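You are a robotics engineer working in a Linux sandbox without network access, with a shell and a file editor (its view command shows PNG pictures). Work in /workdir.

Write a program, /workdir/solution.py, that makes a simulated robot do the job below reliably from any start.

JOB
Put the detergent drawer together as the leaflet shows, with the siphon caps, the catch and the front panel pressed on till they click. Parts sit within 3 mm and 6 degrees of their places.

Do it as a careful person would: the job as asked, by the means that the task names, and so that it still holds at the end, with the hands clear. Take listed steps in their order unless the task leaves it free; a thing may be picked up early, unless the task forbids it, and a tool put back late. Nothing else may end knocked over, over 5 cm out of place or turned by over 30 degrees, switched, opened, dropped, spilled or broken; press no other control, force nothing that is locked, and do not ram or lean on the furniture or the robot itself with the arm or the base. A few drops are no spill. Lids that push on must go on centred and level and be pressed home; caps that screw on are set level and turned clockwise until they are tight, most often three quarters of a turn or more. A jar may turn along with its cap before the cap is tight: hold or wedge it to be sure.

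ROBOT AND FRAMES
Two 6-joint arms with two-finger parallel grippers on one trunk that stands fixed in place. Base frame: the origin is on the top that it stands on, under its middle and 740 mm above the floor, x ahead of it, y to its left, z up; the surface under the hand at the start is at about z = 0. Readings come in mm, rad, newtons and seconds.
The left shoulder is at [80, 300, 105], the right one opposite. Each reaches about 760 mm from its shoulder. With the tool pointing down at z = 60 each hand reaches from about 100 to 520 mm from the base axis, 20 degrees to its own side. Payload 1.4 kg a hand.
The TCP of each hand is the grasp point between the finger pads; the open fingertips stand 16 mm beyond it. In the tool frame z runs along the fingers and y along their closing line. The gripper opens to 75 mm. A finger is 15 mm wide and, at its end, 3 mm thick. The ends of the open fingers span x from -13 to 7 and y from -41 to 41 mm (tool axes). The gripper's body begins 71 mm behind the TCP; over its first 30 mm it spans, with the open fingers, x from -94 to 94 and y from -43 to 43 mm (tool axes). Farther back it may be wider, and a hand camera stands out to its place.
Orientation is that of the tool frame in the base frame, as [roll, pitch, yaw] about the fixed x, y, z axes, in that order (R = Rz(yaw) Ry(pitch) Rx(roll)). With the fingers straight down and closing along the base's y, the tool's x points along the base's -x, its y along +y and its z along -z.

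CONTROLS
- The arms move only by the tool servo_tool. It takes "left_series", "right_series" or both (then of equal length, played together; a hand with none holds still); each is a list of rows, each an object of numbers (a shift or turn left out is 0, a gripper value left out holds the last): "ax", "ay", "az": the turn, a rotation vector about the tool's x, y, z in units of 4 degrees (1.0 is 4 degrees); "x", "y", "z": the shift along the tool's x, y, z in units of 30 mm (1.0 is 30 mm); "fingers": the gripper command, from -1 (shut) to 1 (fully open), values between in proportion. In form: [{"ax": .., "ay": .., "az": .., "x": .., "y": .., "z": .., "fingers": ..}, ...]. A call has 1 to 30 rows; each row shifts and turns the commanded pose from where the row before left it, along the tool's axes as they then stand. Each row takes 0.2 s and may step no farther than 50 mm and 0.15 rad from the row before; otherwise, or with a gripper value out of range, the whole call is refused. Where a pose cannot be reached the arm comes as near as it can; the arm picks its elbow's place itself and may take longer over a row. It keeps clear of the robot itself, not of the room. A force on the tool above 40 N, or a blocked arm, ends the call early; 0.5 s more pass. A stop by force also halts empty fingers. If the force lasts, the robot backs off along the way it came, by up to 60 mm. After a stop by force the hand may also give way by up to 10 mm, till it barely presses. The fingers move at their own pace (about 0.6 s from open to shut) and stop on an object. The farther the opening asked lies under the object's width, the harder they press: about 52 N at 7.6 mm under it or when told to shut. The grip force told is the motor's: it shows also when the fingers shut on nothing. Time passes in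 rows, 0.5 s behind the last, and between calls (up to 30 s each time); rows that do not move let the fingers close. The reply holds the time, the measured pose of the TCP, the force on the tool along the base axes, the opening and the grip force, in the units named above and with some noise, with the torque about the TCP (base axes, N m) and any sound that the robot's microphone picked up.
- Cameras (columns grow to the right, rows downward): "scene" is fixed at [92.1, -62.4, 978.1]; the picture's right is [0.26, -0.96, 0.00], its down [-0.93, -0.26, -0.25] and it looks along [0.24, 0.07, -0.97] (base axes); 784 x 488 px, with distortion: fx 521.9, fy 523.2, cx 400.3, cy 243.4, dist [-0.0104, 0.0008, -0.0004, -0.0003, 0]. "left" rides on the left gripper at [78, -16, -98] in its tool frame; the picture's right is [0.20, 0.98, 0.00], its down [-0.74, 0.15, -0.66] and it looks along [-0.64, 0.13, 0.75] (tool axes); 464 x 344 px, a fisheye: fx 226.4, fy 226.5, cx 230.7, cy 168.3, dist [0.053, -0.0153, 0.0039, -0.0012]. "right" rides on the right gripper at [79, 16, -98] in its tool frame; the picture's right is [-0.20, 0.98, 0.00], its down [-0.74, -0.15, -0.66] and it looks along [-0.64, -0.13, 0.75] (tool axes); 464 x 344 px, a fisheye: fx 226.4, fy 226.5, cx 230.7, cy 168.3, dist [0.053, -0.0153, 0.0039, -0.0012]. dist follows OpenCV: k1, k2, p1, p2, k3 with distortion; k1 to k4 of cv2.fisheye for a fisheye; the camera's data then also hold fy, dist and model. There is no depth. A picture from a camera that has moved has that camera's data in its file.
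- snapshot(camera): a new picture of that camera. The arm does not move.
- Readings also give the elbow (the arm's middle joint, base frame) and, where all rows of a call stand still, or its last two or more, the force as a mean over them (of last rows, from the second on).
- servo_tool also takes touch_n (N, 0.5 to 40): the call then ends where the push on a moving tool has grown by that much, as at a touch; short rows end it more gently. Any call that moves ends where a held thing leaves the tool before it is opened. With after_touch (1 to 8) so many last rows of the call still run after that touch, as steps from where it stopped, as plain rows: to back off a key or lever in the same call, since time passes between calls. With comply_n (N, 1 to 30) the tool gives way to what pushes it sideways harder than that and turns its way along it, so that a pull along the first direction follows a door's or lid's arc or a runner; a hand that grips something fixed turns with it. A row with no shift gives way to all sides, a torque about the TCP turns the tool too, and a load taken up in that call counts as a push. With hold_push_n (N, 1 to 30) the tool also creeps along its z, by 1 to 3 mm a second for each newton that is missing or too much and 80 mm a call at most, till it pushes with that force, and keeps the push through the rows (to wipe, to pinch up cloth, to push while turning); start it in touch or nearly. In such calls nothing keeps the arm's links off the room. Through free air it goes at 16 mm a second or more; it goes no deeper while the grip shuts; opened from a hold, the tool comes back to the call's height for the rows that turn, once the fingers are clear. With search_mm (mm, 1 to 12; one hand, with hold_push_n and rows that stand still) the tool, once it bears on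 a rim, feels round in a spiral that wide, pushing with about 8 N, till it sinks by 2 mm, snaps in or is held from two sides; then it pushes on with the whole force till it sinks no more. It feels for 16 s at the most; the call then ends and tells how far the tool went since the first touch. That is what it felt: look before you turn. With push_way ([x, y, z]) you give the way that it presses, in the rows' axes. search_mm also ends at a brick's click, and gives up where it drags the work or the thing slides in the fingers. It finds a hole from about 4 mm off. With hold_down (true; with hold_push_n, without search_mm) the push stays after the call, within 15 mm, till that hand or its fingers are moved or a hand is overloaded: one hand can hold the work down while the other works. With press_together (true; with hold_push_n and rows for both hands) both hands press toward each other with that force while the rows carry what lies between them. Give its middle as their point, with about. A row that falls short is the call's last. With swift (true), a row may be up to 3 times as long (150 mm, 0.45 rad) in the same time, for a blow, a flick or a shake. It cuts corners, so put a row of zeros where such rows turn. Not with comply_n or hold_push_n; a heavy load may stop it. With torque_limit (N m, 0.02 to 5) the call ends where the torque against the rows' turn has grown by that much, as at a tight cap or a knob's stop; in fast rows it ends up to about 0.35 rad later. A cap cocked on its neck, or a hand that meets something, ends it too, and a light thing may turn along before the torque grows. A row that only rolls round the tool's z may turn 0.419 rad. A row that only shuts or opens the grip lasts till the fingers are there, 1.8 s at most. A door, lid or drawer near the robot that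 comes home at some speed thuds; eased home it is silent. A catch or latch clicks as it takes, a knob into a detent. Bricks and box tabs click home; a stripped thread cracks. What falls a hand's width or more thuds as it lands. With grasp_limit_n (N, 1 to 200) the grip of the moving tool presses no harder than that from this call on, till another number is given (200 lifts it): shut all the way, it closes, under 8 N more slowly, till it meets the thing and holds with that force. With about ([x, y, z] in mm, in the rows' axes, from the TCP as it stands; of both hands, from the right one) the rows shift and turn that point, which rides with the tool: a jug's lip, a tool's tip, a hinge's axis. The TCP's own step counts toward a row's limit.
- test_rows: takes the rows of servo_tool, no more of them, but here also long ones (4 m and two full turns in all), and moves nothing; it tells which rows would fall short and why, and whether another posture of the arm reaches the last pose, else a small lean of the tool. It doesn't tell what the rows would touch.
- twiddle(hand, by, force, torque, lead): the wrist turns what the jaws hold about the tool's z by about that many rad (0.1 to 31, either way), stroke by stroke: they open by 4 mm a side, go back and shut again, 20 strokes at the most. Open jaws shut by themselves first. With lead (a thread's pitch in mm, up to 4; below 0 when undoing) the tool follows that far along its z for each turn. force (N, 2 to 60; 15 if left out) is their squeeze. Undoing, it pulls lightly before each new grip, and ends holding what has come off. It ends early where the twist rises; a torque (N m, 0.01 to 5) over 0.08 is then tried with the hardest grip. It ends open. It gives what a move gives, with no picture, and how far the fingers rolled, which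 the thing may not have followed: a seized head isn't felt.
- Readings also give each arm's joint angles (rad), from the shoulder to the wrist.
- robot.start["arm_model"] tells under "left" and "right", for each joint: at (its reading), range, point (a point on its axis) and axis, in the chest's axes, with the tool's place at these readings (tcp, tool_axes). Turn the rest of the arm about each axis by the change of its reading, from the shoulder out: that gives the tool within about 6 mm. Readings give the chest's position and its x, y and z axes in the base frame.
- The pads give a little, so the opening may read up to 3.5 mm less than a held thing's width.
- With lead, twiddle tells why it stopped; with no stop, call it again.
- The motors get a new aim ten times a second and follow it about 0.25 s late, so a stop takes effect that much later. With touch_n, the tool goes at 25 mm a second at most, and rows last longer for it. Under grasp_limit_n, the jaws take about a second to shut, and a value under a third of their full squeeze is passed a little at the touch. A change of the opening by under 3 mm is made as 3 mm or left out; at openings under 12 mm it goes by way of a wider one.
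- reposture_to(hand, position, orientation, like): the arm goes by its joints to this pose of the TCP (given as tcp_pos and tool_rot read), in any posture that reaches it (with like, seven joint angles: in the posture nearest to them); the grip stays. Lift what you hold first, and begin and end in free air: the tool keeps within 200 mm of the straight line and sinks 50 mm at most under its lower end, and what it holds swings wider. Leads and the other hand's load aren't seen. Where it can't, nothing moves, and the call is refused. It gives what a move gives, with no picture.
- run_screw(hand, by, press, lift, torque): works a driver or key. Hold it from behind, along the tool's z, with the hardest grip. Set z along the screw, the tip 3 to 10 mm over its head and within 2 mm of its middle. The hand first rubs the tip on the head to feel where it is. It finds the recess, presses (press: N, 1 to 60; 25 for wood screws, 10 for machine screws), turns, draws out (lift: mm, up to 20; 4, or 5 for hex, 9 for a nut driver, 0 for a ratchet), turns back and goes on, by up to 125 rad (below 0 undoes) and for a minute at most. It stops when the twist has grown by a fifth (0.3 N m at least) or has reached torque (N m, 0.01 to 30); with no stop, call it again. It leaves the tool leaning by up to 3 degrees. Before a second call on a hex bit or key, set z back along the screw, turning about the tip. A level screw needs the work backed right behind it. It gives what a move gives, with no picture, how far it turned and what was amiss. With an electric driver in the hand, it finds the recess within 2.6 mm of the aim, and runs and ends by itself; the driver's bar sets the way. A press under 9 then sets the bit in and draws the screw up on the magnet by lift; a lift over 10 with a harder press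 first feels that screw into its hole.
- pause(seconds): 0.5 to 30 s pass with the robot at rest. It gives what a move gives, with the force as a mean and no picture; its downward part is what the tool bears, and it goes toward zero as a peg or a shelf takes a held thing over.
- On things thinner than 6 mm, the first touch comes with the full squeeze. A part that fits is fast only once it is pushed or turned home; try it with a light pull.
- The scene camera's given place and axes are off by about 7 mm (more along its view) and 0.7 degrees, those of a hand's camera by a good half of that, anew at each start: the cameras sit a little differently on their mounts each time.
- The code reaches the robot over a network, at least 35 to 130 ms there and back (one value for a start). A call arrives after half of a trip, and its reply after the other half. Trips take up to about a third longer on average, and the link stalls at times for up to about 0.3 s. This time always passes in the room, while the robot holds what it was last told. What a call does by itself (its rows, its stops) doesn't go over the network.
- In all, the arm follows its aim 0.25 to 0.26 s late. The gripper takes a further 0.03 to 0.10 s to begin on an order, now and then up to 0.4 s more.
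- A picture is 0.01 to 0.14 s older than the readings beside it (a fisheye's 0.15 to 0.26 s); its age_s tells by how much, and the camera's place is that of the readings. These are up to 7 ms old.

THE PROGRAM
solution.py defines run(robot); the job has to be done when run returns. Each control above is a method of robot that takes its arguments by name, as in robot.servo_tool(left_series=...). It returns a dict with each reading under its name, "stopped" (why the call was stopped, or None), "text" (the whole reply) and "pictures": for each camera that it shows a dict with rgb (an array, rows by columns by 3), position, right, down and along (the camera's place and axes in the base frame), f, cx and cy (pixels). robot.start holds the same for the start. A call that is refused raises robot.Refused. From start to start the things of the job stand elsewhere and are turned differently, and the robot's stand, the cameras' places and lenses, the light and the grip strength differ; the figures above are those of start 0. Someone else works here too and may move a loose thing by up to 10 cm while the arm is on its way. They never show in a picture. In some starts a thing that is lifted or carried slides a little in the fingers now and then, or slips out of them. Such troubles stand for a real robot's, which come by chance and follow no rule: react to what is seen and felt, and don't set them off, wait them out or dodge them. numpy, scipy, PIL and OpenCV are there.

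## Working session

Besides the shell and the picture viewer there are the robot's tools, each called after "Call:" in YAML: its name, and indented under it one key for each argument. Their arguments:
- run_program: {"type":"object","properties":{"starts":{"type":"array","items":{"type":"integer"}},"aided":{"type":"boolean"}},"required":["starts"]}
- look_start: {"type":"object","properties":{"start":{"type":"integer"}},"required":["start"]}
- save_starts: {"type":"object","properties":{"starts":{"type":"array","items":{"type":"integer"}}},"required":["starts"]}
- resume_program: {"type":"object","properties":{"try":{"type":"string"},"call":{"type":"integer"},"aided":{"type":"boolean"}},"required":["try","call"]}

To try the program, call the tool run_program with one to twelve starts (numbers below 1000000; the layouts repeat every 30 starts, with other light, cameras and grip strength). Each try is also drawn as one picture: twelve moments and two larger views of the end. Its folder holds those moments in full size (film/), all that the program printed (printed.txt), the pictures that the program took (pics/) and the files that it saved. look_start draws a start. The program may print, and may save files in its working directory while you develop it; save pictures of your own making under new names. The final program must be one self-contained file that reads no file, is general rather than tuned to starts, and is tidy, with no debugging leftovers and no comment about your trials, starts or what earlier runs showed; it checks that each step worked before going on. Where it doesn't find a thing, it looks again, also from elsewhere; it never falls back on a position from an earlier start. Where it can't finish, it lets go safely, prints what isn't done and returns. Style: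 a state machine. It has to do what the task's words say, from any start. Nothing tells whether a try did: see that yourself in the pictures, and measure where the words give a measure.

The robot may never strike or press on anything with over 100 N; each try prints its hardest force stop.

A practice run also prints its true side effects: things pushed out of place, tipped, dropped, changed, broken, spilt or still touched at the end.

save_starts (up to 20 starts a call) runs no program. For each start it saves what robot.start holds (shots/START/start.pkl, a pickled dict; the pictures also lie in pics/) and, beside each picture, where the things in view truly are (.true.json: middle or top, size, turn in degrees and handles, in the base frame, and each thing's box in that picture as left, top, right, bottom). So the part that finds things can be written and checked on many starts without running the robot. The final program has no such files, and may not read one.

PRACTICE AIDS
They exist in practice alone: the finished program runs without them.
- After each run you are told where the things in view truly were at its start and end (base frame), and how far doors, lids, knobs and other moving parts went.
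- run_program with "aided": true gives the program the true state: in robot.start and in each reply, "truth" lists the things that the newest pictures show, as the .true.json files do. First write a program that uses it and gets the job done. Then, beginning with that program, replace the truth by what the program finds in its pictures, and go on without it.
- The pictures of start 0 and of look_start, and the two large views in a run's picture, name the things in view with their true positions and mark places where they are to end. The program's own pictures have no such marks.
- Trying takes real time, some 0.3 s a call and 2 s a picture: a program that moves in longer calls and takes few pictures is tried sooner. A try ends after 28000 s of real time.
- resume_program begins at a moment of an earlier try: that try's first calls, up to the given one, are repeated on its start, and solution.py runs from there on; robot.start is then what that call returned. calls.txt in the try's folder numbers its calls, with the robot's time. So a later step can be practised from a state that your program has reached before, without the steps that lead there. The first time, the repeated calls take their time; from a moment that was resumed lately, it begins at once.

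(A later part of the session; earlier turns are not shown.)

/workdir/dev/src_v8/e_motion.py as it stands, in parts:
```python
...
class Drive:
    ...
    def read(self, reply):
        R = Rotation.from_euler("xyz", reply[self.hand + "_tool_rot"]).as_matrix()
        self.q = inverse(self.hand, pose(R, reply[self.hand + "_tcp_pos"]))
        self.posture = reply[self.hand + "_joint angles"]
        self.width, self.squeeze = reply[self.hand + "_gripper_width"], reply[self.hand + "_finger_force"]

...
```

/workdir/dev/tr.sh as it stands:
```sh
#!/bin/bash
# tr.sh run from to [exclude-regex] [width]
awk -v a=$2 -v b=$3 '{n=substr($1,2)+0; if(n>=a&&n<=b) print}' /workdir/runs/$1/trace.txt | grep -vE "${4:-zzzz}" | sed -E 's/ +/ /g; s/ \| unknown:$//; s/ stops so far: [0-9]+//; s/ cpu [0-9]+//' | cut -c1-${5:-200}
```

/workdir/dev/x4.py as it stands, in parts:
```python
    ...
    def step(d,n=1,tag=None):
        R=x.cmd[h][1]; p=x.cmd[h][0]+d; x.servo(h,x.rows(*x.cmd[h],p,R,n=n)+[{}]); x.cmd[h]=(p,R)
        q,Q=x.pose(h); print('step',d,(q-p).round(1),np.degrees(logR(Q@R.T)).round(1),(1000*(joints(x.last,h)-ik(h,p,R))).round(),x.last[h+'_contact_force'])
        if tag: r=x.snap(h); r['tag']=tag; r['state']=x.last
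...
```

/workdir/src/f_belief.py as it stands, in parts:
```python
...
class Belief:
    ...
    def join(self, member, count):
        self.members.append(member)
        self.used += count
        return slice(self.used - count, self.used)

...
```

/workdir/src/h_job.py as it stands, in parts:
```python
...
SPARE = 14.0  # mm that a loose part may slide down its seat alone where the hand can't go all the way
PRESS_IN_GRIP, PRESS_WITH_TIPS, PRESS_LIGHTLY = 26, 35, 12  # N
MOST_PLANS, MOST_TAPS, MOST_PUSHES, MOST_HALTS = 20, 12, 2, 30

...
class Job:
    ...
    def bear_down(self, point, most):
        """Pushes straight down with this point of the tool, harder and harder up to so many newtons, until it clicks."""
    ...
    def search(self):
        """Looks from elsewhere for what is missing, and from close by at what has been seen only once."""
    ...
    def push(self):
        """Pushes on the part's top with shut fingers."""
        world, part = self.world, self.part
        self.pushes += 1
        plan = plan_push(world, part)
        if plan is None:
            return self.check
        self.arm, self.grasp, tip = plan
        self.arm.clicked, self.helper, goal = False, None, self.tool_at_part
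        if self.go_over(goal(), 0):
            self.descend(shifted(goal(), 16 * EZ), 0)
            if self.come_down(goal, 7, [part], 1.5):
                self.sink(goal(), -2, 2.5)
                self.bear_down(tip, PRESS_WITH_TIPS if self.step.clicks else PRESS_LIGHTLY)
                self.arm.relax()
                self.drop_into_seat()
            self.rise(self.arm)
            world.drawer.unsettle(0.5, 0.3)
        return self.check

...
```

```bash
cd /workdir; cat src/e_motion.py; ls runs | tail -30; cat dev/st.sh dev/t.sh
```

```text
# ---------------------------------------------------------------- moving an arm

SAG = np.array([-1.5, -2.5, 10, -2.5, -1.5, -1.5]) / 1000  # rad by which the joints rest off their aim
PLAY = np.array([7.5, 25.5, 19.5, 12.5, 12.5, 12.5]) / 1000  # rad that friction keeps them short of it
RUN_UP = np.array([14, 16, 16, 14, 10, 12]) / 1000  # rad that take up the gears' slack
STIFFNESS = np.array([80, 80, 80, 10, 10, 10]) * 1000.0  # N mm per rad


class Halted(Exception):
    """An arm's move ended early, or has no way."""

    def __init__(self, arm, reason):
        super().__init__("%s arm: %s" % (arm.hand, reason))
        self.arm = arm


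def row_between(a, b):
    step = offset(inv(a) @ b) / np.r_[[30] * 3, [4 * DEG] * 3]
    return dict(zip(("x", "y", "z", "ax", "ay", "az"), step.tolist()))


def grip_row(width):
    return {"fingers": float(np.clip(width / 37.6 - 1, -1, 1))}


class Drive:
    """Moves an arm along joint paths, leading each joint by the play that its friction gives it."""

    def __init__(self, robot, hand):
        self.robot, self.hand, self.other = robot, hand, None
        self.clicked = False
        self.read(robot.start)
        self.aim, self.aim_known = self.q.copy(), True
        self.lead, self.way, self.gain = -SAG, np.zeros(6), 1

    def read(self, reply):
        R = Rotation.from_euler("xyz", reply[self.hand + "_tool_rot"]).as_matrix()
        self.q = inverse(self.hand, pose(R, reply[self.hand + "_tcp_pos"]))
        self.posture = reply[self.hand + "_joint angles"]
        self.width, self.squeeze = reply[self.hand + "_gripper_width"], reply[self.hand + "_finger_force"]

    def take(self, reply):
        """Takes in the reply to a move of this arm. A stop sets the aims of both arms to where they are."""
        self.clicked |= bool(re.search("^heard:.*(snap|click)", reply["text"], re.MULTILINE))
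        for arm in (self, self.other):
            arm.read(reply)
            if reply["stopped"]:
                arm.aim, arm.aim_known, arm.way = arm.q, True, np.zeros(6)

    def send(self, rows):
        for i in range(0, len(rows), 30):
            reply = self.robot.servo_tool(**{self.hand + "_series": rows[i:i + 30]})
            self.take(reply)
            if reply["stopped"]:
                raise Halted(self, reply["stopped"])
            if re.search("out of reach|would meet", reply["text"]):
                self.aim, self.aim_known, self.way = self.q - SAG, False, np.zeros(6)
                raise Halted(self, "it fell short")

    def play(self, aims, width=None, still=1):
        """Takes the aim through these joint angles, each in a row of its own or in several."""
        rows, aims = [], in_range(aims)
        for before, aim in zip([self.aim, *aims], aims):
            count, excess = int(np.abs(aim - before).max() / 0.13), 1.01
            while excess > 1:
                count = max(count + 1, int(count * excess))
                poses = forward(self.hand, np.linspace(before, aim, count + 1))
                steps = np.array([offset(inv(a) @ b) for a, b in zip(poses, poses[1:])])
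                excess = max(np.linalg.norm(steps[:, :3], axis=1).max() / 45, np.linalg.norm(steps[:, 3:], axis=1).max() / 0.145)
            rows += [row_between(a, b) for a, b in zip(poses, poses[1:])]
        if width is not None:
            rows[0].update(grip_row(width))
        self.aim = aims[-1]
        self.send(rows + [{}] * still)

    def reset_aim(self):
        """In free air, makes the aim a known one again."""
        T = forward(self.hand, self.q - SAG)
        try:
            reply = self.robot.reposture_to(hand=self.hand, position=T[:3, 3].tolist(), like=self.posture,
                                            orientation=Rotation.from_matrix(T[:3, :3]).as_euler("xyz").tolist())
        except self.robot.Refused:
            return
        self.aim, self.aim_known, self.lead = inverse(self.hand, T), True, -SAG
        self.take(reply)

    def follow(self, path, width=None, still=3):
        """Goes briskly through joint angles, taking up most of the play where a joint turns back."""
        aims, before = [], self.q
        for q in path:
            if np.abs(q - before).max() < 1e-9 and aims:
                continue
            way = np.where(np.abs(q - before) > 0.001, np.sign(q - before), self.way)
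            if not aims and np.abs(q - before).max() < 0.05:
                aims.append(before + self.lead + way * PLAY * 0.8)
            self.lead = (self.lead + SAG) * np.exp(-np.linalg.norm(q - before) / 0.6) - SAG
            aims.append(q + self.lead + way * PLAY * 0.8)
            self.way, before = way, q
        self.gain = 0.8
        self.play(aims, width, still)

    def approach(self, q, run_up):
        """Eases up to these angles over a run-up for each joint, and learns by how much the aim has to lead."""
        way = np.sign(run_up)
        self.play([q - run_up + self.lead - way * PLAY] * 2
                  + [q - share * run_up + self.lead + way * PLAY for share in (1, 0.6, 0.3, 0.1, 0)])
        excess = self.lead + SAG + self.gain * (q - self.q)
        self.lead = np.clip(excess, -0.04, 0.04) - SAG
        self.aim_known &= np.abs(excess).max() < 0.04
        self.way, self.gain = way, max(self.gain / (1 + self.gain), 0.35)

    def glide(self, path):
        """Goes on slowly through joint angles, each joint one way, turning back only those that have far to go."""
        way = np.where(np.abs(path[-1] - self.q) > 0.005, np.sign(path[-1] - self.q), self.way)
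        turning = [self.q + self.lead + way * PLAY * 0.8] * bool((way != self.way).any())
        self.way = way
        self.play(turning + list(path + self.lead + way * PLAY))

    def creep(self, q):
        """Goes a little farther toward these angles, with the joints that need not turn back."""
        self.play([self.aim + np.where((q - self.q) * self.way > 0, q - self.q, 0)])

    def relax(self):
        """Stops pushing on anything."""
        self.way = np.zeros(6)
        self.play([(self.aim + self.q - SAG) / 2, self.q - SAG])

    def bending(self, point, force):
        """How far the aim has to lie ahead for this force, in the tool's axes, at this point of the tool."""
        return jacobian(self.hand, self.q).T @ np.r_[force, np.cross(point, force)] / STIFFNESS

    def fingers(self, width):
        self.send([grip_row(width), {}])


027_start186
027_start187
027_start188
027_start189
027_start190
027_start191
028_start192
028_start193
028_start194
028_start195
028_start196
028_start197
028_start198
028_start199
028_start200
028_start201
028_start202
028_start203
029_start204
029_start205
029_start206
029_start207
029_start208
029_start209
029_start210
029_start211
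029_start212
029_start213
029_start214
029_start215
#!/bin/bash
# st.sh run from to: states only
awk -F'[][ ]' -v a=$2 -v b=$3 '$2>=a && $2<=b' runs/$1/trace.txt | grep -vE "off |glide|truth|  look|servo|repos|ribbing" | sed -E 's/ cpu [0-9]+//; s/^\[([0-9]+) [0-9]+s\]/\1/; s/ sd \[[^]]*\]//' | cut -c1-110 | paste -sd'|' | cut -c1-${4:-4000}
#!/bin/bash
# t.sh run from to [exclude]: short trace
dev/tr.sh $1 $2 $3 "${4:-look|truth}" 400 | sed -E 's/ sd \[[^]]*\]//; s/ lead \[[^]]*\]//; s/ inhand $//; s/^\[([0-9]+) [0-9]+s\]/\1/; s/servo //; s/ rows / /; s/; the commanded.*//; s/, the hardest at.*//; s/, / /g; s/\[ /[/g' | cut -c1-${5:-170}
```

```bash
cd /workdir; grep -n "push" runs/029_start211/trace.txt | head; dev/t.sh 029_start211 $(grep -m1 "push" runs/029_start211/trace.txt | sed -E 's/^\[([0-9]+).*/\1/') 175 | head -90
```

```text
277:[132 249s] checked catch taps 0 [-0.29 -0.21  1.63 -0.66 -0.34  0.13] sd [0.55 0.56 0.56 0.94 1.12 0.93]  push
278:[132 249s] push catch cpu 31
303:[150 287s] checked catch taps 0 [ 0.46 -0.67  1.77 -0.85 -0.98  0.3 ] sd [0.48 1.26 0.94 1.06 1.09 1.06]  push
304:[150 287s] push catch cpu 31
132 checked catch taps 0 [-0.29 -0.21 1.63 -0.66 -0.34 0.13] push
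132 push catch
133 l 26 [271.8 440.6 392.6] F [1.2 0.1 -4.2] w 0.0 40.9 
134 r 28 [468.4 -31.2 104.1] F [6.4 5.0 2.7] w 0.0 39.9 
135 r 4 [469.0 -33.6 97.1] F [7.1 7.4 3.0] w 0.0 40.5 
136 r 8 [468.1 -31.6 90.8] F [8.1 5.2 2.0] w 0.0 40.8 
137 off 0.91 [-0.8 -0.1 5.07] [-0.71 0.6 -0.23]
138 r 5 [467.9 -31.8 85.9] F [7.5 6.6 2.6] w 0.0 40.4 
138 glide short by [0.9 0.2 -2.1]
138 sink to -2.0 got 0.1
139 r 3 [466.0 -31.3 83.4] F [2.0 0.6 6.4] w 0.0 40.7 
140 r 3 [465.5 -30.9 81.8] F [5.3 3.3 12.7] w 0.0 40.2 
141 r 3 [464.0 -30.9 80.3] F [2.5 2.3 16.4] w 0.0 40.2 
142 r 3 [462.8 -31.4 78.7] F [1.3 1.2 19.0] w 0.0 40.7 
143 r 3 [461.2 -32.3 75.9] F [0.0 1.2 22.4] w 0.0 40.7 
144 r 3 [461.0 -32.2 73.0] F [0.7 1.3 26.6] w 0.0 40.3 
145 r 3 [460.0 -31.7 69.2] F [1.5 1.4 29.5] w 0.0 40.3 
146 r 7 [466.6 -31.0 87.1] F [-4.5 -2.2 -3.4] w 0.0 40.4 
147 r 3 [466.7 -31.0 86.8] F [-0.9 -1.7 -1.2] w 0.0 40.0 
148 r 7 [468.1 -31.2 113.6] F [-8.0 -7.2 -3.4] w 0.0 40.5 
148 check catch
149 r 21 [411.9 21.1 122.1] F [6.6 7.0 3.1] w 0.0 41.0 
150 checked catch taps 0 [0.46 -0.67 1.77 -0.85 -0.98 0.3 ] push
150 push catch
151 r 23 [472.2 -31.2 114.4] F [-4.0 -5.0 -0.9] w 0.0 41.0 
152 r 4 [468.1 -30.6 100.6] F [7.0 5.7 2.7] w 0.0 40.7 
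153 r 8 [469.4 -31.3 92.6] F [8.6 7.0 3.3] w 0.0 41.0 
154 off 0.57 [0.22 0.34 6.62] [-0.36 -0.08 0.17]
155 r 6 [468.3 -31.0 85.6] F [7.6 6.3 2.9] w 0.0 40.2 
155 glide short by [0.9 -0.7 -1.7]
155 sink to -2.0 got -0.3
156 r 3 [466.9 -30.4 83.0] F [4.4 4.7 8.5] w 0.0 40.7 
157 r 3 [465.8 -29.9 81.7] F [3.7 1.7 11.0] w 0.0 41.0 
158 r 3 [464.6 -30.6 80.2] F [0.2 -0.2 12.6] w 0.0 40.5 
159 r 3 [463.2 -30.5 78.7] F [2.1 1.4 18.8] w 0.0 40.6 
160 r 3 [461.7 -31.0 76.0] F [0.6 -1.1 22.0] w 0.0 40.5 
161 r 3 [460.9 -31.1 71.6] F [2.0 -0.3 25.4] w 0.0 41.0 
162 r 3 [461.4 -31.2 68.6] F [3.2 1.8 31.9] w 0.0 40.3 heard: snap
163 r 7 [467.6 -31.6 84.5] F [4.1 3.5 0.0] w 0.0 40.5 
164 r 3 [468.5 -32.3 84.1] F [2.2 1.5 1.0] w 0.0 40.6 
165 r 8 [468.2 -33.0 121.5] F [-8.4 -7.7 -5.3] w 0.0 40.6 
165 check catch
165 checked catch taps 0 [0. 0. 0. 0. 0. 0.] click accept
165 accept catch
165 next_step catch
165 plan gate
165 plan gate right w 12 pad [0. 0. 58.] -30 -30 [391. -306. 37.] final
165 reach gate
166 r 30 [399.7 -289.6 109.3] F [6.3 2.0 2.6] w 74.4 0.0 
167 r 7 [401.8 -300.4 108.2] F [4.5 1.8 1.5] w 74.4 0.0 
168 straddle gate
169 r 3 [398.4 -303.0 129.5] F [-0.2 0.3 -1.6] w 31.7 0.0 
170 r 8 [400.6 -303.5 122.2] F [-0.1 -1.5 3.0] w 31.7 0.1 
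171 off 4.40 [4.14 -0.67 52.16] [0.06 0.24 -0.49]
172 r 8 [395.8 -301.9 122.2] F [0.4 0.0 1.8] w 31.7 0.1 
173 off 1.04 [-0.76 0.65 51.97] [0. 0.34 0. ]
174 r 12 [395.5 -301.4 70.6] F [0.0 -1.1 3.1] w 31.7 0.0 
174 glide short by [1.4 -1.1 0.3]
174 sink to 0.3 got -0.0
175 off 1.77 [-1.38 1.05 -0.02] [-0.01 0.23 -0.01]
175 grip gate
```

```bash
cd /workdir; cat > dev/snaps.py <<'E'
import glob,re,sys,numpy as np
for d in sorted(glob.glob('runs/'+sys.argv[1])):
    try: L=open(d+'/trace.txt').read().split('\n')
    except: continue
    state=None; out=[]; prevF=None; npush={}
    for l in L:
        m=re.match(r'\[(\d+) \d+s\] (\w+) (.*?) cpu',l)
        if m:
            state,part=m.group(2),m.group(3)
            if state=='push': npush[part]=npush.get(part,0)+1
        f=re.search(r'F \[\s*([-\d.]+),?\s+([-\d.]+),?\s+([-\d.]+)\s*\]',l)
        if f and 'heard' in l and re.search('snap|click',l):
            out.append('%s:%s%s %.0f/%.0f'%(part[:6],state[:5],npush.get(part,''),prevF,float(f.group(3))))
        if f: prevF=float(f.group(3))
    print(d[5:],' | '.join(out))
E
python3 dev/snaps.py '02[3-9]*'
```

```text
023_start168 panel:press 13/17 | catch:press 23/25 | first :press 16/20 | second:press 17/19
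023_start169 panel:press 8/15 | catch:press 13/20 | first :press 16/20 | second:press 4/11
023_start170 panel:press 10/17 | catch:push1 22/24 | first :press 22/25 | second:press 12/16
023_start171 panel:press 10/15 | catch:press 17/21 | first :press 22/25 | second:press 18/23
023_start172 panel:press 15/19 | catch:press 22/24 | first :press 21/26 | second:press 22/26
023_start173 panel:press 8/14 | catch:press 12/16 | first :press 22/25 | second:press 15/18
023_start174 panel:press 7/14 | catch:press 19/22 | first :press 20/24 | second:press 6/15
023_start175 panel:press 9/14 | catch:push1 21/25 | first :press 17/22
023_start176 catch:press 20/24 | first :press 14/19 | second:press 22/25
023_start177 panel:press 15/19 | catch:press 17/21 | first :press 17/21 | second:press 27/30
023_start178 panel:lower 0/15 | catch:press 14/18 | first :press 13/17 | second:press 13/18
023_start179 panel:press 8/15 | catch:press 23/29 | first :press 12/17 | second:press 6/15
024_start176 
025_start176 
026_start176 panel:lower 1/14
027_start180 panel:press 10/17 | catch:press 17/21 | first :press 18/22 | second:press 15/20
027_start181 panel:press 8/15 | catch:press 11/18 | first :press 14/18 | second:press 14/18
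027_start182 panel:press 10/16 | catch:press 16/22 | first :press 11/17 | second:press 21/24
027_start183 panel:press 6/15 | catch:press 15/17 | first :press 18/22 | second:press 25/29
027_start184 panel:lower 1/12 | catch:push1 22/24 | first :press 22/24 | second:press 19/22
027_start185 panel:lower 1/10 | catch:press 22/26 | first :press 24/28 | second:press 8/14
027_start186 panel:press 6/14 | catch:press 18/23 | first :press 24/27 | second:press 17/20
027_start187 panel:lower 1/13 | catch:press 14/19 | first :press 20/23 | second:press 10/16
027_start188 catch:press 21/25 | first :press 18/22 | second:press 20/22
027_start189 panel:press 8/16 | catch:press 24/28 | first :press 24/29 | second:press 23/26
027_start190 panel:press 9/17 | catch:press 21/24 | first :press 22/26 | second:press 6/14
027_start191 panel:press 8/16 | catch:push1 21/25 | first :press 13/18 | second:press 23/27
028_start192 panel:press 14/20 | catch:press 22/26 | first :press 15/21 | second:press 20/22
028_start193 panel:press 11/15 | catch:press 21/23 | first :press 19/23 | second:press 20/22
028_start194 panel:lower -3/12 | catch:press 19/24 | first :press 15/20 | second:press 5/13
028_start195 panel:press 9/16 | catch:press 19/22 | first :press 17/21 | second:press 13/16
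028_start196 panel:press 7/16 | catch:press 18/23 | first :press 11/16 | second:press 15/19
028_start197 panel:lower 0/10 | catch:press 19/22 | first :press 25/29 | second:press 15/20
028_start198 panel:press 4/12 | catch:press 18/22 | first :press 7/14 | second:press 11/17
028_start199 panel:press 10/17 | catch:press 20/21 | first :press 21/23 | second:press 21/24
028_start200 panel:press 10/18 | catch:push1 22/25 | first :press 16/21 | second:press 20/24
028_start201 
028_start202 panel:press 5/16 | catch:press 21/25 | first :press 18/19 | second:press 18/23
028_start203 panel:press 7/16 | catch:press 17/21 | first :press 22/27 | second:press 14/19
029_start204 panel:press 14/18 | catch:press 13/17 | first :press 16/20 | second:press 16/19
029_start205 panel:press 12/17 | catch:press 20/25 | first :press 16/20 | second:press 25/28
029_start206 panel:lower 2/11 | catch:push1 23/25 | first :press 24/30 | second:press 23/26
029_start207 panel:press 9/17 | catch:press 17/21 | first :press 12/15 | second:press 13/18
029_start208 panel:press 11/18 | catch:press 24/30 | first :press 12/15 | second:press 17/21
029_start209 panel:lower 1/11 | catch:press 18/21 | first :press 13/15 | second:press 8/14
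029_start210 panel:press 10/18 | catch:press 19/24 | first :press 6/13 | second:press 22/26
029_start211 panel:press 8/16 | catch:push2 25/32 | first :press 18/22 | second:press 16/21
029_start212 panel:press 6/16 | catch:press 17/22 | first :press 18/21 | second:press 13/18
029_start213 panel:press 9/16 | catch:press 16/18 | first :press 14/19 | second:press 19/22
029_start214 panel:press 10/18 | catch:press 21/4 | first :press 16/21 | second:press 17/21
029_start215 panel:press 13/20 | catch:press 21/22 | first :press 17/21 | second:press 16/18
```

```bash
cd /workdir; for r in 027_start188 023_start175 029_start214; do echo $r; grep -n "heard" runs/$r/trace.txt | cut -c1-260; done; grep -h "no click" runs/02[3-9]*/printed.txt
```

```text
027_start188
593:[290 594s]     servo r 3 rows [467.5, -366.8, 65.0] F [-3.4, -0.7, 24.7] w 29.2 57.9  heard: snap
981:[471 909s]     servo r 3 rows [401.5, -347.8, 75.1] F [-1.6, -1.0, 22.2] w 15.1 40.1  heard: snap
1109:[534 1019s]     servo r 3 rows [315.2, -331.7, 74.7] F [-0.6, -0.6, 21.8] w 15.1 41.6  heard: snap
023_start175
165:[80 168s]     servo l 3 rows [221.3, -26.4, 73.7] F [2.4, 0.4, 13.8] w 18.9 58.2  heard: snap
395:[188 361s]     servo r 3 rows [451.3, -61.0, 67.7] F [-2.9, -0.8, 25.0] w 0.0 44.0  heard: snap
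907:[426 761s]     servo r 3 rows [386.0, -59.4, 74.0] F [0.0, 1.9, 21.7] w 14.9 40.4  heard: snap
029_start214
192:[93 185s]     servo l 3 rows [214.1, 74.7, 72.0] F [3.7, -1.8, 17.8] w 19.0 49.9  heard: snap
463:[217 367s]     servo r 3 rows [441.6, 6.6, 60.1] F [0.7, 1.4, 3.6] w 29.0 49.9 stopped in row 3 (right hand): the arm was blocked; the commanded pose is now the measured one heard: snap stops so far: 1 stopped in row 3 (right hand): the arm was blocked; th
929:[431 712s]     servo l 3 rows [366.7, 23.4, 77.7] F [-0.1, 0.3, 21.1] w 14.9 38.2  heard: snap stops so far: 1
1018:[474 780s]     servo r 3 rows [288.4, 29.4, 74.2] F [-0.4, -0.8, 20.9] w 14.9 34.4  heard: snap stops so far: 1
```

```bash
cd /workdir; dev/st.sh 029_start214 0 260 5000
```

```text
0 survey |12 search |12 next_step |12 plan panel|12 plan panel left w 11 pad [72. 10. 28.] +15 +15 [260. 218.  14.] [291. 205.  20.]|12 reach panel|14 straddle panel|18   sink to 0.3 got -0.3|19 grip panel|21 carry panel|25 set_down panel|31   sink to -2.0 got 0.8|31 release panel|35 plan panel|35 plan panel left w 11 pad [72. 12. 28.] +45 -45 [300. 241.  15.] [257. 284.   0.]|35 reach panel|38 straddle panel|42   sink to 0.3 got 0.3|43 grip panel|45 carry panel|48 set_down panel|54   sink to -2.0 got 0.3|54 release panel|59 plan panel|59 find_front panel|61   face True panel(-8 8 0 t0/0 y31/29)|61 plan panel|61 plan panel left w 20 pad [  0. -10.  65.] +0 +0 [260. 278.  36.] final|61 reach panel|63 straddle panel|67   sink to 0.3 got 0.5|68 grip panel|70 carry panel|73 watch panel|76 hook panel|91 lower panel|92   sink to -3.0 got 1.8|92 press panel|94 release panel|99 check panel|99 checked panel taps 3 [-0.28  0.3   0.78  0.63  0.05  0.04] click accept|99 accept panel|99 next_step panel|99 plan catch|99 find_ribs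 catch|102 plan catch|102 plan catch right w 30 pad [-8.  0. 20.] -30 -30 [512.  -4.  10.] [ 296. -267.   10.]|102 reach catch|105 straddle catch|111   sink to 0.3 got 0.1|112 grip catch|114 carry catch|117 set_down catch|121   sink to -2.0 got -0.4|121 release catch|125 plan catch|125 find_ribs catch|127 plan catch|127 plan catch right w 30 pad [-4.  0. 29.] +30 -60 [ 298. -282.   10.] final|127 reach catch|129 straddle catch|133   sink to 0.3 got -0.6|134 grip catch|136 carry catch|140 watch catch|143 enter catch|150   sink to 4.0 got 10.4|150 enter catch|160   sink to 4.0 got 9.9|160 enter catch|170   sink to 4.0 got 10.7|170 enter catch|180   sink to 4.0 got 11.0|180 start_over catch|181 carry catch|185 watch catch|188 enter catch|195   sink to 4.0 got 11.4|195 enter catch|202   sink to 4.0 got 10.6|202 enter catch|212   sink to 4.0 got 4.8|212 lower catch|213   sink to -3.0 got 1.7|213 press catch|217 recover catch|217 release catch|222 check catch|222 checked catch taps 7 [ 0.52 -0.4   0.54 -0.66 -1.36 -0.33] click accept|222 accept catch|222 next_step catch|222 plan gate|222 plan gate right w 12 pad [ 0.  0. 58.] -38 -37 [ 407. -199.   37.] final|222 reach gate|225 straddle gate|231   sink to 0.3 got -0.7|233   sink to 54.0 got 61.0|236   sink to 0.5 got -0.7|238   sink to 54.0 got 61.3|243   sink to 0.7 got 1.4|245 grip gate|247 carry gate|250 watch gate|253 enter gate
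```

```bash
cd /workdir; dev/st.sh 027_start188 0 230 4500; echo; tail -5 runs/027_start188/printed.txt | cut -c1-300; echo; dev/st.sh 023_start175 426 700 3000;  tail -5 runs/023_start175/printed.txt | cut -c1-300
```

```text
0 survey |12 search |14 next_step |14 plan panel|14 plan panel left w 11 pad [72. 12. 28.] +45 -45 [196. -94.  14.] [261.   5.   0.]|14 reach panel|17 straddle panel|22 plan panel|22 search panel|28 plan panel|28 plan panel left w 11 pad [72. 12. 28.] +45 -45 [224.  -8.  14.] [223.   4.   0.]|28 reach panel|31 straddle panel|35   sink to 0.3 got 0.2|36 grip panel|38 carry panel|41 set_down panel|45   sink to -2.0 got 0.6|45 release panel|50 plan panel|50 search panel|56 plan panel|56 find_hooks panel|58   face False panel(-2 -12 0 t0/0 y150/-28)|60   face False panel(-2 -12 0 t0/0 y150/-28)|62   face False panel(-2 -12 0 t0/0 y150/-28)|64   face False panel(-2 -12 0 t0/0 y150/-28)|64 plan panel|64 plan panel right w 20 pad [  0. -10.  65.] +0 +0 [219.  -8.  36.] final|64 reach panel|67 straddle panel|73   sink to 0.3 got 1.1|74 grip panel|76 carry panel|79 watch panel|82 hook panel|97 lower panel|98   sink to -3.0 got 0.0|98 press panel|104 release panel|109 check panel|114 checked panel taps 3 [ -1.97 -16.15   5.92  -1.07   5.78   3.59]  plan|114 plan panel|114 plan panel right w 20 pad [  0. -10.  65.] -6 +0 [ 222. -288.   42.] final|114 reach panel|118 plan panel|118 plan panel right w 20 pad [  0. -10.  65.] -5 +0 [ 224. -291.   39.] final|118 reach panel|120 straddle panel|124   sink to 0.3 got -6.2|126   sink to 58.0 got 57.5|133   sink to 5.4 got 2.7|135 grip panel|137 carry panel|140 watch panel|143 hook panel|161 lower panel|162   sink to -3.0 got -0.0|162 press panel|168 release panel|173 check panel|178 checked panel taps 3 [  5.72 -10.04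   7.33   5.29  -2.66  -0.67]  plan|178 plan panel|178 plan panel right w 20 pad [  0. -10.  65.] +6 +0 [ 231. -292.   43.] final|178 reach panel|181 plan panel|181 plan panel right w 20 pad [  0. -10.  65.] +3 +0 [ 223. -285.   37.] final|181 reach panel|183 straddle panel|187   sink to 0.3 got -2.7|189   sink to 58.0 got 59.5|192   sink to 3.9 got -0.5|193 grip panel|195 carry panel|198 watch panel|201 hook panel|219 lower panel|220   sink to -3.0 got 0.5|220 press panel|226 release panel

[253 533s] inspect panel cpu 86
[255 537s] give_up panel cpu 86
[540 1025s] finish second cap cpu 119
not done: panel
[543 1040s] plans/taps catch:1/0 gate:1/0 basket:1/0 bleach:1/0 softener:1/0 first:1/0 second:2/0

427 release first cap|432 check first cap|432 checked first cap taps 0 [-1.39 -0.21  2.04 -0.75  0.81  0.  ] click accept|432 accept first cap|432 next_step first cap|432 plan second cap|432 plan second cap right w 16 pad [ 0.  0. 62.] +30 +30 [ 534. -108.   33.] final|432 reach second cap|436 straddle second cap|442   sink to 0.3 got -0.2|443 grip second cap|445 carry second cap|447 DROP second cap carry [428. -59. 142.]|449 recover second cap|449 start_over second cap|449 lose second cap|450 search second cap|472 plan second cap|472 search second cap|495 plan second cap|495 search second cap|520 plan second cap|520 search second cap|531   NO ROUTE left|543 plan second cap|543 search second cap|567 plan second cap|567 search second cap|591 plan second cap|591 search second cap|604   NO ROUTE left|616 plan second cap|616 give_up second cap|616 next_step second cap|616 finish second cap|618 plans/taps panel:5/3 catch:3/0 gate:4/0 basket:1/0 bleach:1/0 softener:1/0 first:1/0
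[604 1207s]   NO ROUTE left
[616 1244s] give_up second cap cpu 145
[616 1244s] finish second cap cpu 145
not done: second cap
[618 1254s] plans/taps panel:5/3 catch:3/0 gate:4/0 basket:1/0 bleach:1/0 softener:1/0 first:1/0
```

```bash
cd /workdir; cp -r src dev/src_v9; python3 - <<'E'
import re
p='src/h_job.py'; s=open(p).read()
s=s.replace("""PRESS_IN_GRIP, PRESS_WITH_TIPS, PRESS_LIGHTLY = 26, 35, 12  # N
MOST_PLANS, MOST_TAPS, MOST_PUSHES, MOST_HALTS = 20, 12, 2, 30""","""PRESS_IN_GRIP, PRESS_LIGHTLY = 26, 12  # N
PRESS_WITH_TIPS = (35, 40, 45)  # N, for one push after the other
MOST_PLANS, MOST_TAPS, MOST_PUSHES, MOST_HALTS = 20, 12, len(PRESS_WITH_TIPS), 30""")
s=s.replace("self.bear_down(tip, PRESS_WITH_TIPS if self.step.clicks else PRESS_LIGHTLY)","self.bear_down(tip, PRESS_WITH_TIPS[self.pushes - 1] if self.step.clicks else PRESS_LIGHTLY)")
open(p,'w').write(s)
E
grep -n "PRESS_WITH_TIPS\|MOST_PUSHES" dev/*.py src/*.py
cat src/*.py > /tmp/clean.py; python3 - <<'E'
import ast,collections,re
src=open('/tmp/clean.py').read(); t=ast.parse(src)
defs=collections.Counter(); uses=collections.Counter()
for n in ast.walk(t):
    if isinstance(n,(ast.FunctionDef,ast.ClassDef)): defs[n.name]+=1
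    elif isinstance(n,ast.Name): (defs if isinstance(n.ctx,ast.Store) else uses)[n.id]+=1
    elif isinstance(n,ast.Attribute): (defs if isinstance(n.ctx,ast.Store) else uses)[n.attr]+=1
    elif isinstance(n,ast.arg): defs[n.arg]+=1
    elif isinstance(n,ast.alias): defs[(n.asname or n.name).split('.')[0]]+=1
print([k for k in defs if not uses[k]])
for f in ast.walk(t):
    if isinstance(f,ast.FunctionDef):
        st={n.id for n in ast.walk(f) if isinstance(n,ast.Name) and isinstance(n.ctx,ast.Store)}|{a.arg for a in f.args.args}
        ld={n.id for n in ast.walk(f) if isinstance(n,ast.Name) and isinstance(n.ctx,ast.Load)}
        if st-ld-{'_','self'}: print(f.name,st-ld-{'_','self'})
print(max(len(l) for l in src.split('\n')), len(src))
E
python3 -m pyflakes /tmp/clean.py 2>&1 | head
```

```text
src/h_job.py:26:PRESS_WITH_TIPS = (35, 40, 45)  # N, for one push after the other
src/h_job.py:27:MOST_PLANS, MOST_TAPS, MOST_PUSHES, MOST_HALTS = 20, 12, len(PRESS_WITH_TIPS), 30
src/h_job.py:562:        if lined_up and (2.5 < above < 14 or self.step.clicks and above < 14) and self.pushes < MOST_PUSHES:
src/h_job.py:583:                self.bear_down(tip, PRESS_WITH_TIPS[self.pushes - 1] if self.step.clicks else PRESS_LIGHTLY)
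src/h_job.py:632:        self.plans, self.taps, self.pushes = max(self.plans, MOST_PLANS), MOST_TAPS, MOST_PUSHES
['_']
154 121093
python3.13: No module named pyflakes
```

```bash
cd /workdir; cat src/a_geom.py src/c_parts.py
```

```text
import functools
import itertools
import re

import cv2
import numpy as np
from scipy.spatial import ConvexHull, cKDTree
from scipy.spatial.transform import Rotation

# ---------------------------------------------------------------- geometry

EX, EY, EZ = np.eye(3)
DEG = np.pi / 180


def unit(v):
    v = np.asarray(v, float)
    return v / (np.linalg.norm(v, axis=-1, keepdims=True) + 1e-12)


def grid(*values):
    return list(itertools.product(*values))


def turn(vector):
    """Rotation matrix of a rotation vector."""
    return cv2.Rodrigues(np.asarray(vector, float))[0]


def turn_of(matrix):
    """Rotation vector of a rotation matrix."""
    return Rotation.from_matrix(matrix).as_rotvec()


def pose(R=None, p=(0, 0, 0)):
    T = np.eye(4)
    if R is not None:
        T[:3, :3] = R
    T[:3, 3] = p
    return T


def inv(T):
    return pose(T[:3, :3].T, -T[:3, :3].T @ T[:3, 3])


def apply(T, points):
    return np.asarray(points) @ T[:3, :3].T + T[:3, 3]


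def apply_each(poses, points):
    return points @ poses[..., :3, :3].swapaxes(-1, -2) + poses[..., None, :3, 3]


def nudge(v):
    """Pose of a six-vector: shift in mm, then turn in rad."""
    return pose(turn(v[3:]), v[:3])


def offset(T):
    """Six-vector of a pose."""
    return np.r_[T[:3, 3], turn_of(T[:3, :3])]


def shifted(T, shift):
    return pose(None, shift) @ T


def skew(v):
    return np.array([[0, -v[2], v[1]], [v[2], 0, -v[0]], [-v[1], v[0], 0]])


def adjoint(T):
    """Carries six-vectors from a pose's own axes to the frame that it is given in."""
    R = T[:3, :3]
    return np.block([[R, skew(T[:3, 3]) @ R], [np.zeros((3, 3)), R]])


def spread(mm, degrees):
    """Covariance of a six-vector."""
    return np.diag(np.r_[np.ones(3) * mm, np.ones(3) * degrees * DEG] ** 2)


def about(axis, degrees):
    return turn(np.asarray(axis) * degrees * DEG)


class Solid:
    """Convex hull of points, with its face planes and its edges, which may be rounded off by a radius."""

    def __init__(self, points, rounding=0.0):
        points, self.rounding = np.asarray(points, float), rounding
        hull = ConvexHull(points)
        self.corners = points[hull.vertices]
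        self.planes = np.unique(hull.equations.round(5), axis=0)
        self.edges = []
        for i, neighbours in enumerate(hull.neighbors):
            for k, j in enumerate(neighbours):
                first, second = hull.equations[i, :3], hull.equations[j, :3]
                if i < j and first @ second < 0.9999:
                    a, b = points[np.delete(hull.simplices[i], k)]
                    self.edges.append((a, b, first, second))

    def distance(self, points):
        """Signed distance to the surface; a little too small off the corners."""
        return (points @ self.planes[:, :3].T + self.planes[:, 3]).max(-1)

    def hides(self, eye, points, margin=0.0):
        """Whether the solid, grown by the margin, lies between the eye and each point."""
        height = (self.planes[:, :3] @ eye + self.planes[:, 3] - margin)[:, None]
        rate = self.planes[:, :3] @ (points - eye).T + 1e-9
        t = -height / rate
        enter = np.where(rate < 0, t, 0).max(0)
        leave = np.where(rate >= 0, t, 1).min(0)
        return np.maximum(enter, 0) < np.minimum(leave, 1)


def box(x0, x1, y0, y1, z0, z1, rounding=0.0):
    return Solid(grid((x0, x1), (y0, y1), (z0, z1)), rounding)


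def drum(z0, r0, z1, r1, x=0.0):
    angles = np.arange(24) * np.pi / 12
    return Solid([(x + r * np.cos(a), r * np.sin(a), z) for z, r in ((z0, r0), (z1, r1)) for a in angles])


class Shape:
    """Union of solids, with sample points along its creases and rounded sides."""

    def __init__(self, solids, step=2.5):
        self.solids = solids
        self.corners = np.vstack([s.corners for s in solids])
        self.hull = Solid(self.corners)
        self.low, self.high = self.corners.min(0), self.corners.max(0)
        self.middle = (self.low + self.high) / 2
        self.radius = np.linalg.norm(self.high - self.low) / 2
        self.levers = np.sqrt(self.radius ** 2 - (self.high - self.middle) ** 2)
        rows, rounding = [], []
        for solid in solids:
            for a, b, first, second in solid.edges:
                count = max(1, round(np.linalg.norm(b - a) / step))
                rows += [(a + (b - a) * (i + 0.5) / count, (b - a) / count, first, second) for i in range(count)]
                rounding += [solid.rounding] * count
        point, along, first, second = np.array(rows).transpose(1, 0, 2)
        sharp = (first * second).sum(1) < 0.8
        apart, outward = unit(first - second), unit(first + second)
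        bare = np.all([self.distance(point + 0.1 * v) > 0.002 for v in (outward, apart, -apart)], axis=0)
        self.point, self.along, self.first, self.second, self.sharp, self.rounding = (
            a[bare] for a in (point, along, first, second, sharp, np.array(rounding)))

    def distance(self, points):
        return np.min([s.distance(points) for s in self.solids], axis=0)

    def hides(self, eye, points, margin=0.0):
        hidden = self.hull.hides(eye, points, margin)
        if hidden.any():
            hidden[hidden] = np.any([s.hides(eye, points[hidden], margin) for s in self.solids], axis=0)
        return hidden


# ---------------------------------------------------------------- the parts

# Hue in degrees and strength of each colour; white things have none.
PINK, YELLOW, GREEN, BLUE, ORANGE, BROWN = (-16, 0.27), (48.5, 0.68), (137, 0.33), (-146, 0.6), (26.5, 0.82), (33.5, 0.38)
RIM = 46.0
FLOOR = 4.0
RIB_PITCH = 6.0
RECESS = 100
UPRIGHT = np.eye(3)
HALF_TURN = (0, 180)
ANY_TURN = tuple(range(0, 360, 15))


def drawer_shape():
    walls = [(-72, 72, -120, -116.6), (-65, 65, -116.6, -100.5), (-65, -62.5, -100.5, 120), (62.5, 65, -100.5, 120),
             (-62.5, 62.5, 117.5, 120), (3.5, 10.5, -100.5, 117.5), (10.5, 62.5, -22.5, -4.3), (10.5, 62.5, 57.7, 65.9),
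             (-62.5, 3.5, -52.5, -49.4), (-62.5, -55.5, -100.5, -52.5), (-3.5, 3.5, -100.5, -52.5)]
    socket = [(23.1, 25.6, 73.8, 110.5), (47.3, 49.9, 73.8, 110.5), (25.6, 47.3, 73.8, 76.4), (25.6, 47.3, 108, 110.5)]
    guides = [(x, x + 5, y, y + 2.55) for x in (-62.5, -1.5) for y in (-0.3, 7.9, 59.9, 68.2)]
    return Shape([box(*w, 0, RIM) for w in walls + socket + guides] + [box(-62.5, 62.5, -100.5, 117.5, 0, FLOOR)])


def panel_shape():
    hooks = [box(s * x0, s * x1, y0, 9.4, 0, 45.6) for s in (-1, 1) for x0, x1, y0 in ((72.8, 77.7, 0), (66.4, 72.8, 5.2))]
    return Shape([box(-85, 85, -19.6, 0, 0, 72, 2.5), box(-59.6, 59.6, 0, 4.8, 46.3, 51.4)] + hooks)


def cup_shape(half, stem):
    x, y = 22.25, half - 2.75
    walls = [(-25, -x, -half, half), (x, 25, -half, half), (-x, x, -half, -y), (-x, x, y, half)]
    solids = [box(*w, 0, 55.8) for w in walls] + [box(-x, x, -y, y, 0, 2.5)]
    return Shape(solids + ([drum(2.5, 4.05, 44.4, 4.05), drum(44.4, 4.05, 46, 2.6)] if stem else []))


def leaflet_shape():
    return Shape([Solid([(x, y, z) for x in (-210, 210) for y, z in ((0, 0), (141, 265), (142, 264), (1, 0))])], 8)


class Kind:
    """A sort of thing. Its frame has its origin under its middle as it stands upright.

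    rests: how it may be laid out on the table; falls: how else it may come to lie; leans: how it may lean on something;
    turns: turns about its z that leave it the same;
    pinches: places to grip it, as closing axis, width, points for the pads' middles, and a handicap;
    enough: how much of it a picture has to show.
    """

    def __init__(self, shape, colour, rests=(UPRIGHT,), falls=(), turns=(0,), pinches=(), enough=0.8, leans=()):
        self.shape, self.colour, self.pinches, self.enough = shape, colour, pinches, enough
        self.lumps = [thinned(along_edges([s], 30), 4) for s in (shape.solids if colour == BLUE else [shape.hull])]
        self.turns = [pose(about(EZ, a)) for a in turns]
        self.ways = [pose(R, np.r_[-(R @ shape.middle)[:2], -(shape.corners @ R[2]).min()]) for R in rests + falls + leans]
        self.rests, self.usual = self.ways[:len(rests + falls)], len(rests)
        self.surface = thinned(along_edges([shape.hull], 12), 8)


def cup_kind(half, colour, stem):
    heights = [59, 57, 55, 48, 36]
    pinches = [(0, 50, grid([0], [0, 12 - half, half - 12], heights), 0)]
    pinches += [(1, 2 * half, grid([0, -13, 13], [0], heights), 0) if half <= 30 else (2, 55.8, grid([-21, 21], [-34, 34], [27.9]), 0)]
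    pinches += [(0, 3, grid([-23.6, 23.6], [0], [56, 50]), 1.5), (1, 3, grid([0], [1.4 - half, half - 1.4], [56, 50]), 1)] * stem
    return Kind(cup_shape(half, stem), colour, (UPRIGHT,), (about(EX, 90), about(EY, 90), about(EX, 180)), HALF_TURN, pinches)


DRAWER = Kind(drawer_shape(), None)
LEAFLET = Kind(leaflet_shape(), None, enough=0.3)
STAND = Kind(Shape([box(-40, 40, 2.5, 25, 0, 21), box(-40, 40, -25, -2.5, 0, 21), box(-40, 40, -2.5, 2.5, 0, 6)]), BROWN, turns=HALF_TURN, enough=0.55)
PANEL = Kind(panel_shape(), None, (UPRIGHT, about(EX, 90)), (), (0,),
             [(1, 19.6, grid([0, -20, 20, -40, 40], [-9.8], [65, 67]), 0),
              (0, 11.3, grid([-72, 72], [9.5, 10.5, 11.5, 12.5, 13.5], [28, 38]), 0)],
             leans=tuple(about(EX, angle) for angle in (-65, -45, -25, 25, 45, 65)))
CATCH = Kind(Shape([box(-10, 10, -15, 15, 0, 27.7, 1.6)], 1.5), ORANGE, (UPRIGHT, about(EY, 90)),
             (about(EX, 90), about(EX, 180)), HALF_TURN,
             [(0, 20, grid([0], [0, -5, 5], [31, 29, 27, 22, 14, 5]), 0),
              (1, 30, grid([0, -4, 4, -8, 8], [0], [31, 29, 27, 24, 20, 14, 5, 0]), 0)])
GATE = Kind(Shape([box(-32, 32, -1.8, 1.8, 0, 49.6, 1), box(-17.7, 17.7, -5.6, 5.6, 47.5, 61.8, 1.5)], 2), BLUE,
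            (about(EX, 85.3),), (about(EX, 180),), HALF_TURN,
            [(1, 12, grid([0], [0], [58, 60, 62]), 0), (0, 36, grid([0], [0, -4, -8, 4, 8], [58, 61]), 0),
             (0, 64, grid([0], [0, -5, 5], [10, 25]), 2)])
BASKET = cup_kind(23, GREEN, False)
BLEACH = cup_kind(30, YELLOW, True)
SOFTENER = cup_kind(38, PINK, True)
CAP = Kind(Shape([drum(0, 11.3, 13.5, 8.9), drum(13.5, 8.9, 48.8, 8.9), drum(48.8, 14.95, 52, 14.95), drum(52, 7.7, 67, 7.7)], 2),
           BLUE, (UPRIGHT, about(EX, 85.8)), (), ANY_TURN, [(0, 16, grid([0], [0, -3, 3], [62, 64, 66]), 0), (0, 18, grid([0], [0, -3, 3], [26, 36]), 0)])

SLOT = pose(None, (0, 0, 6))  # where the gate stands in its stand
ABOUT_FACE = pose(about(EZ, 180), (0, -19.6, 0))  # swaps the panel's front and back
```

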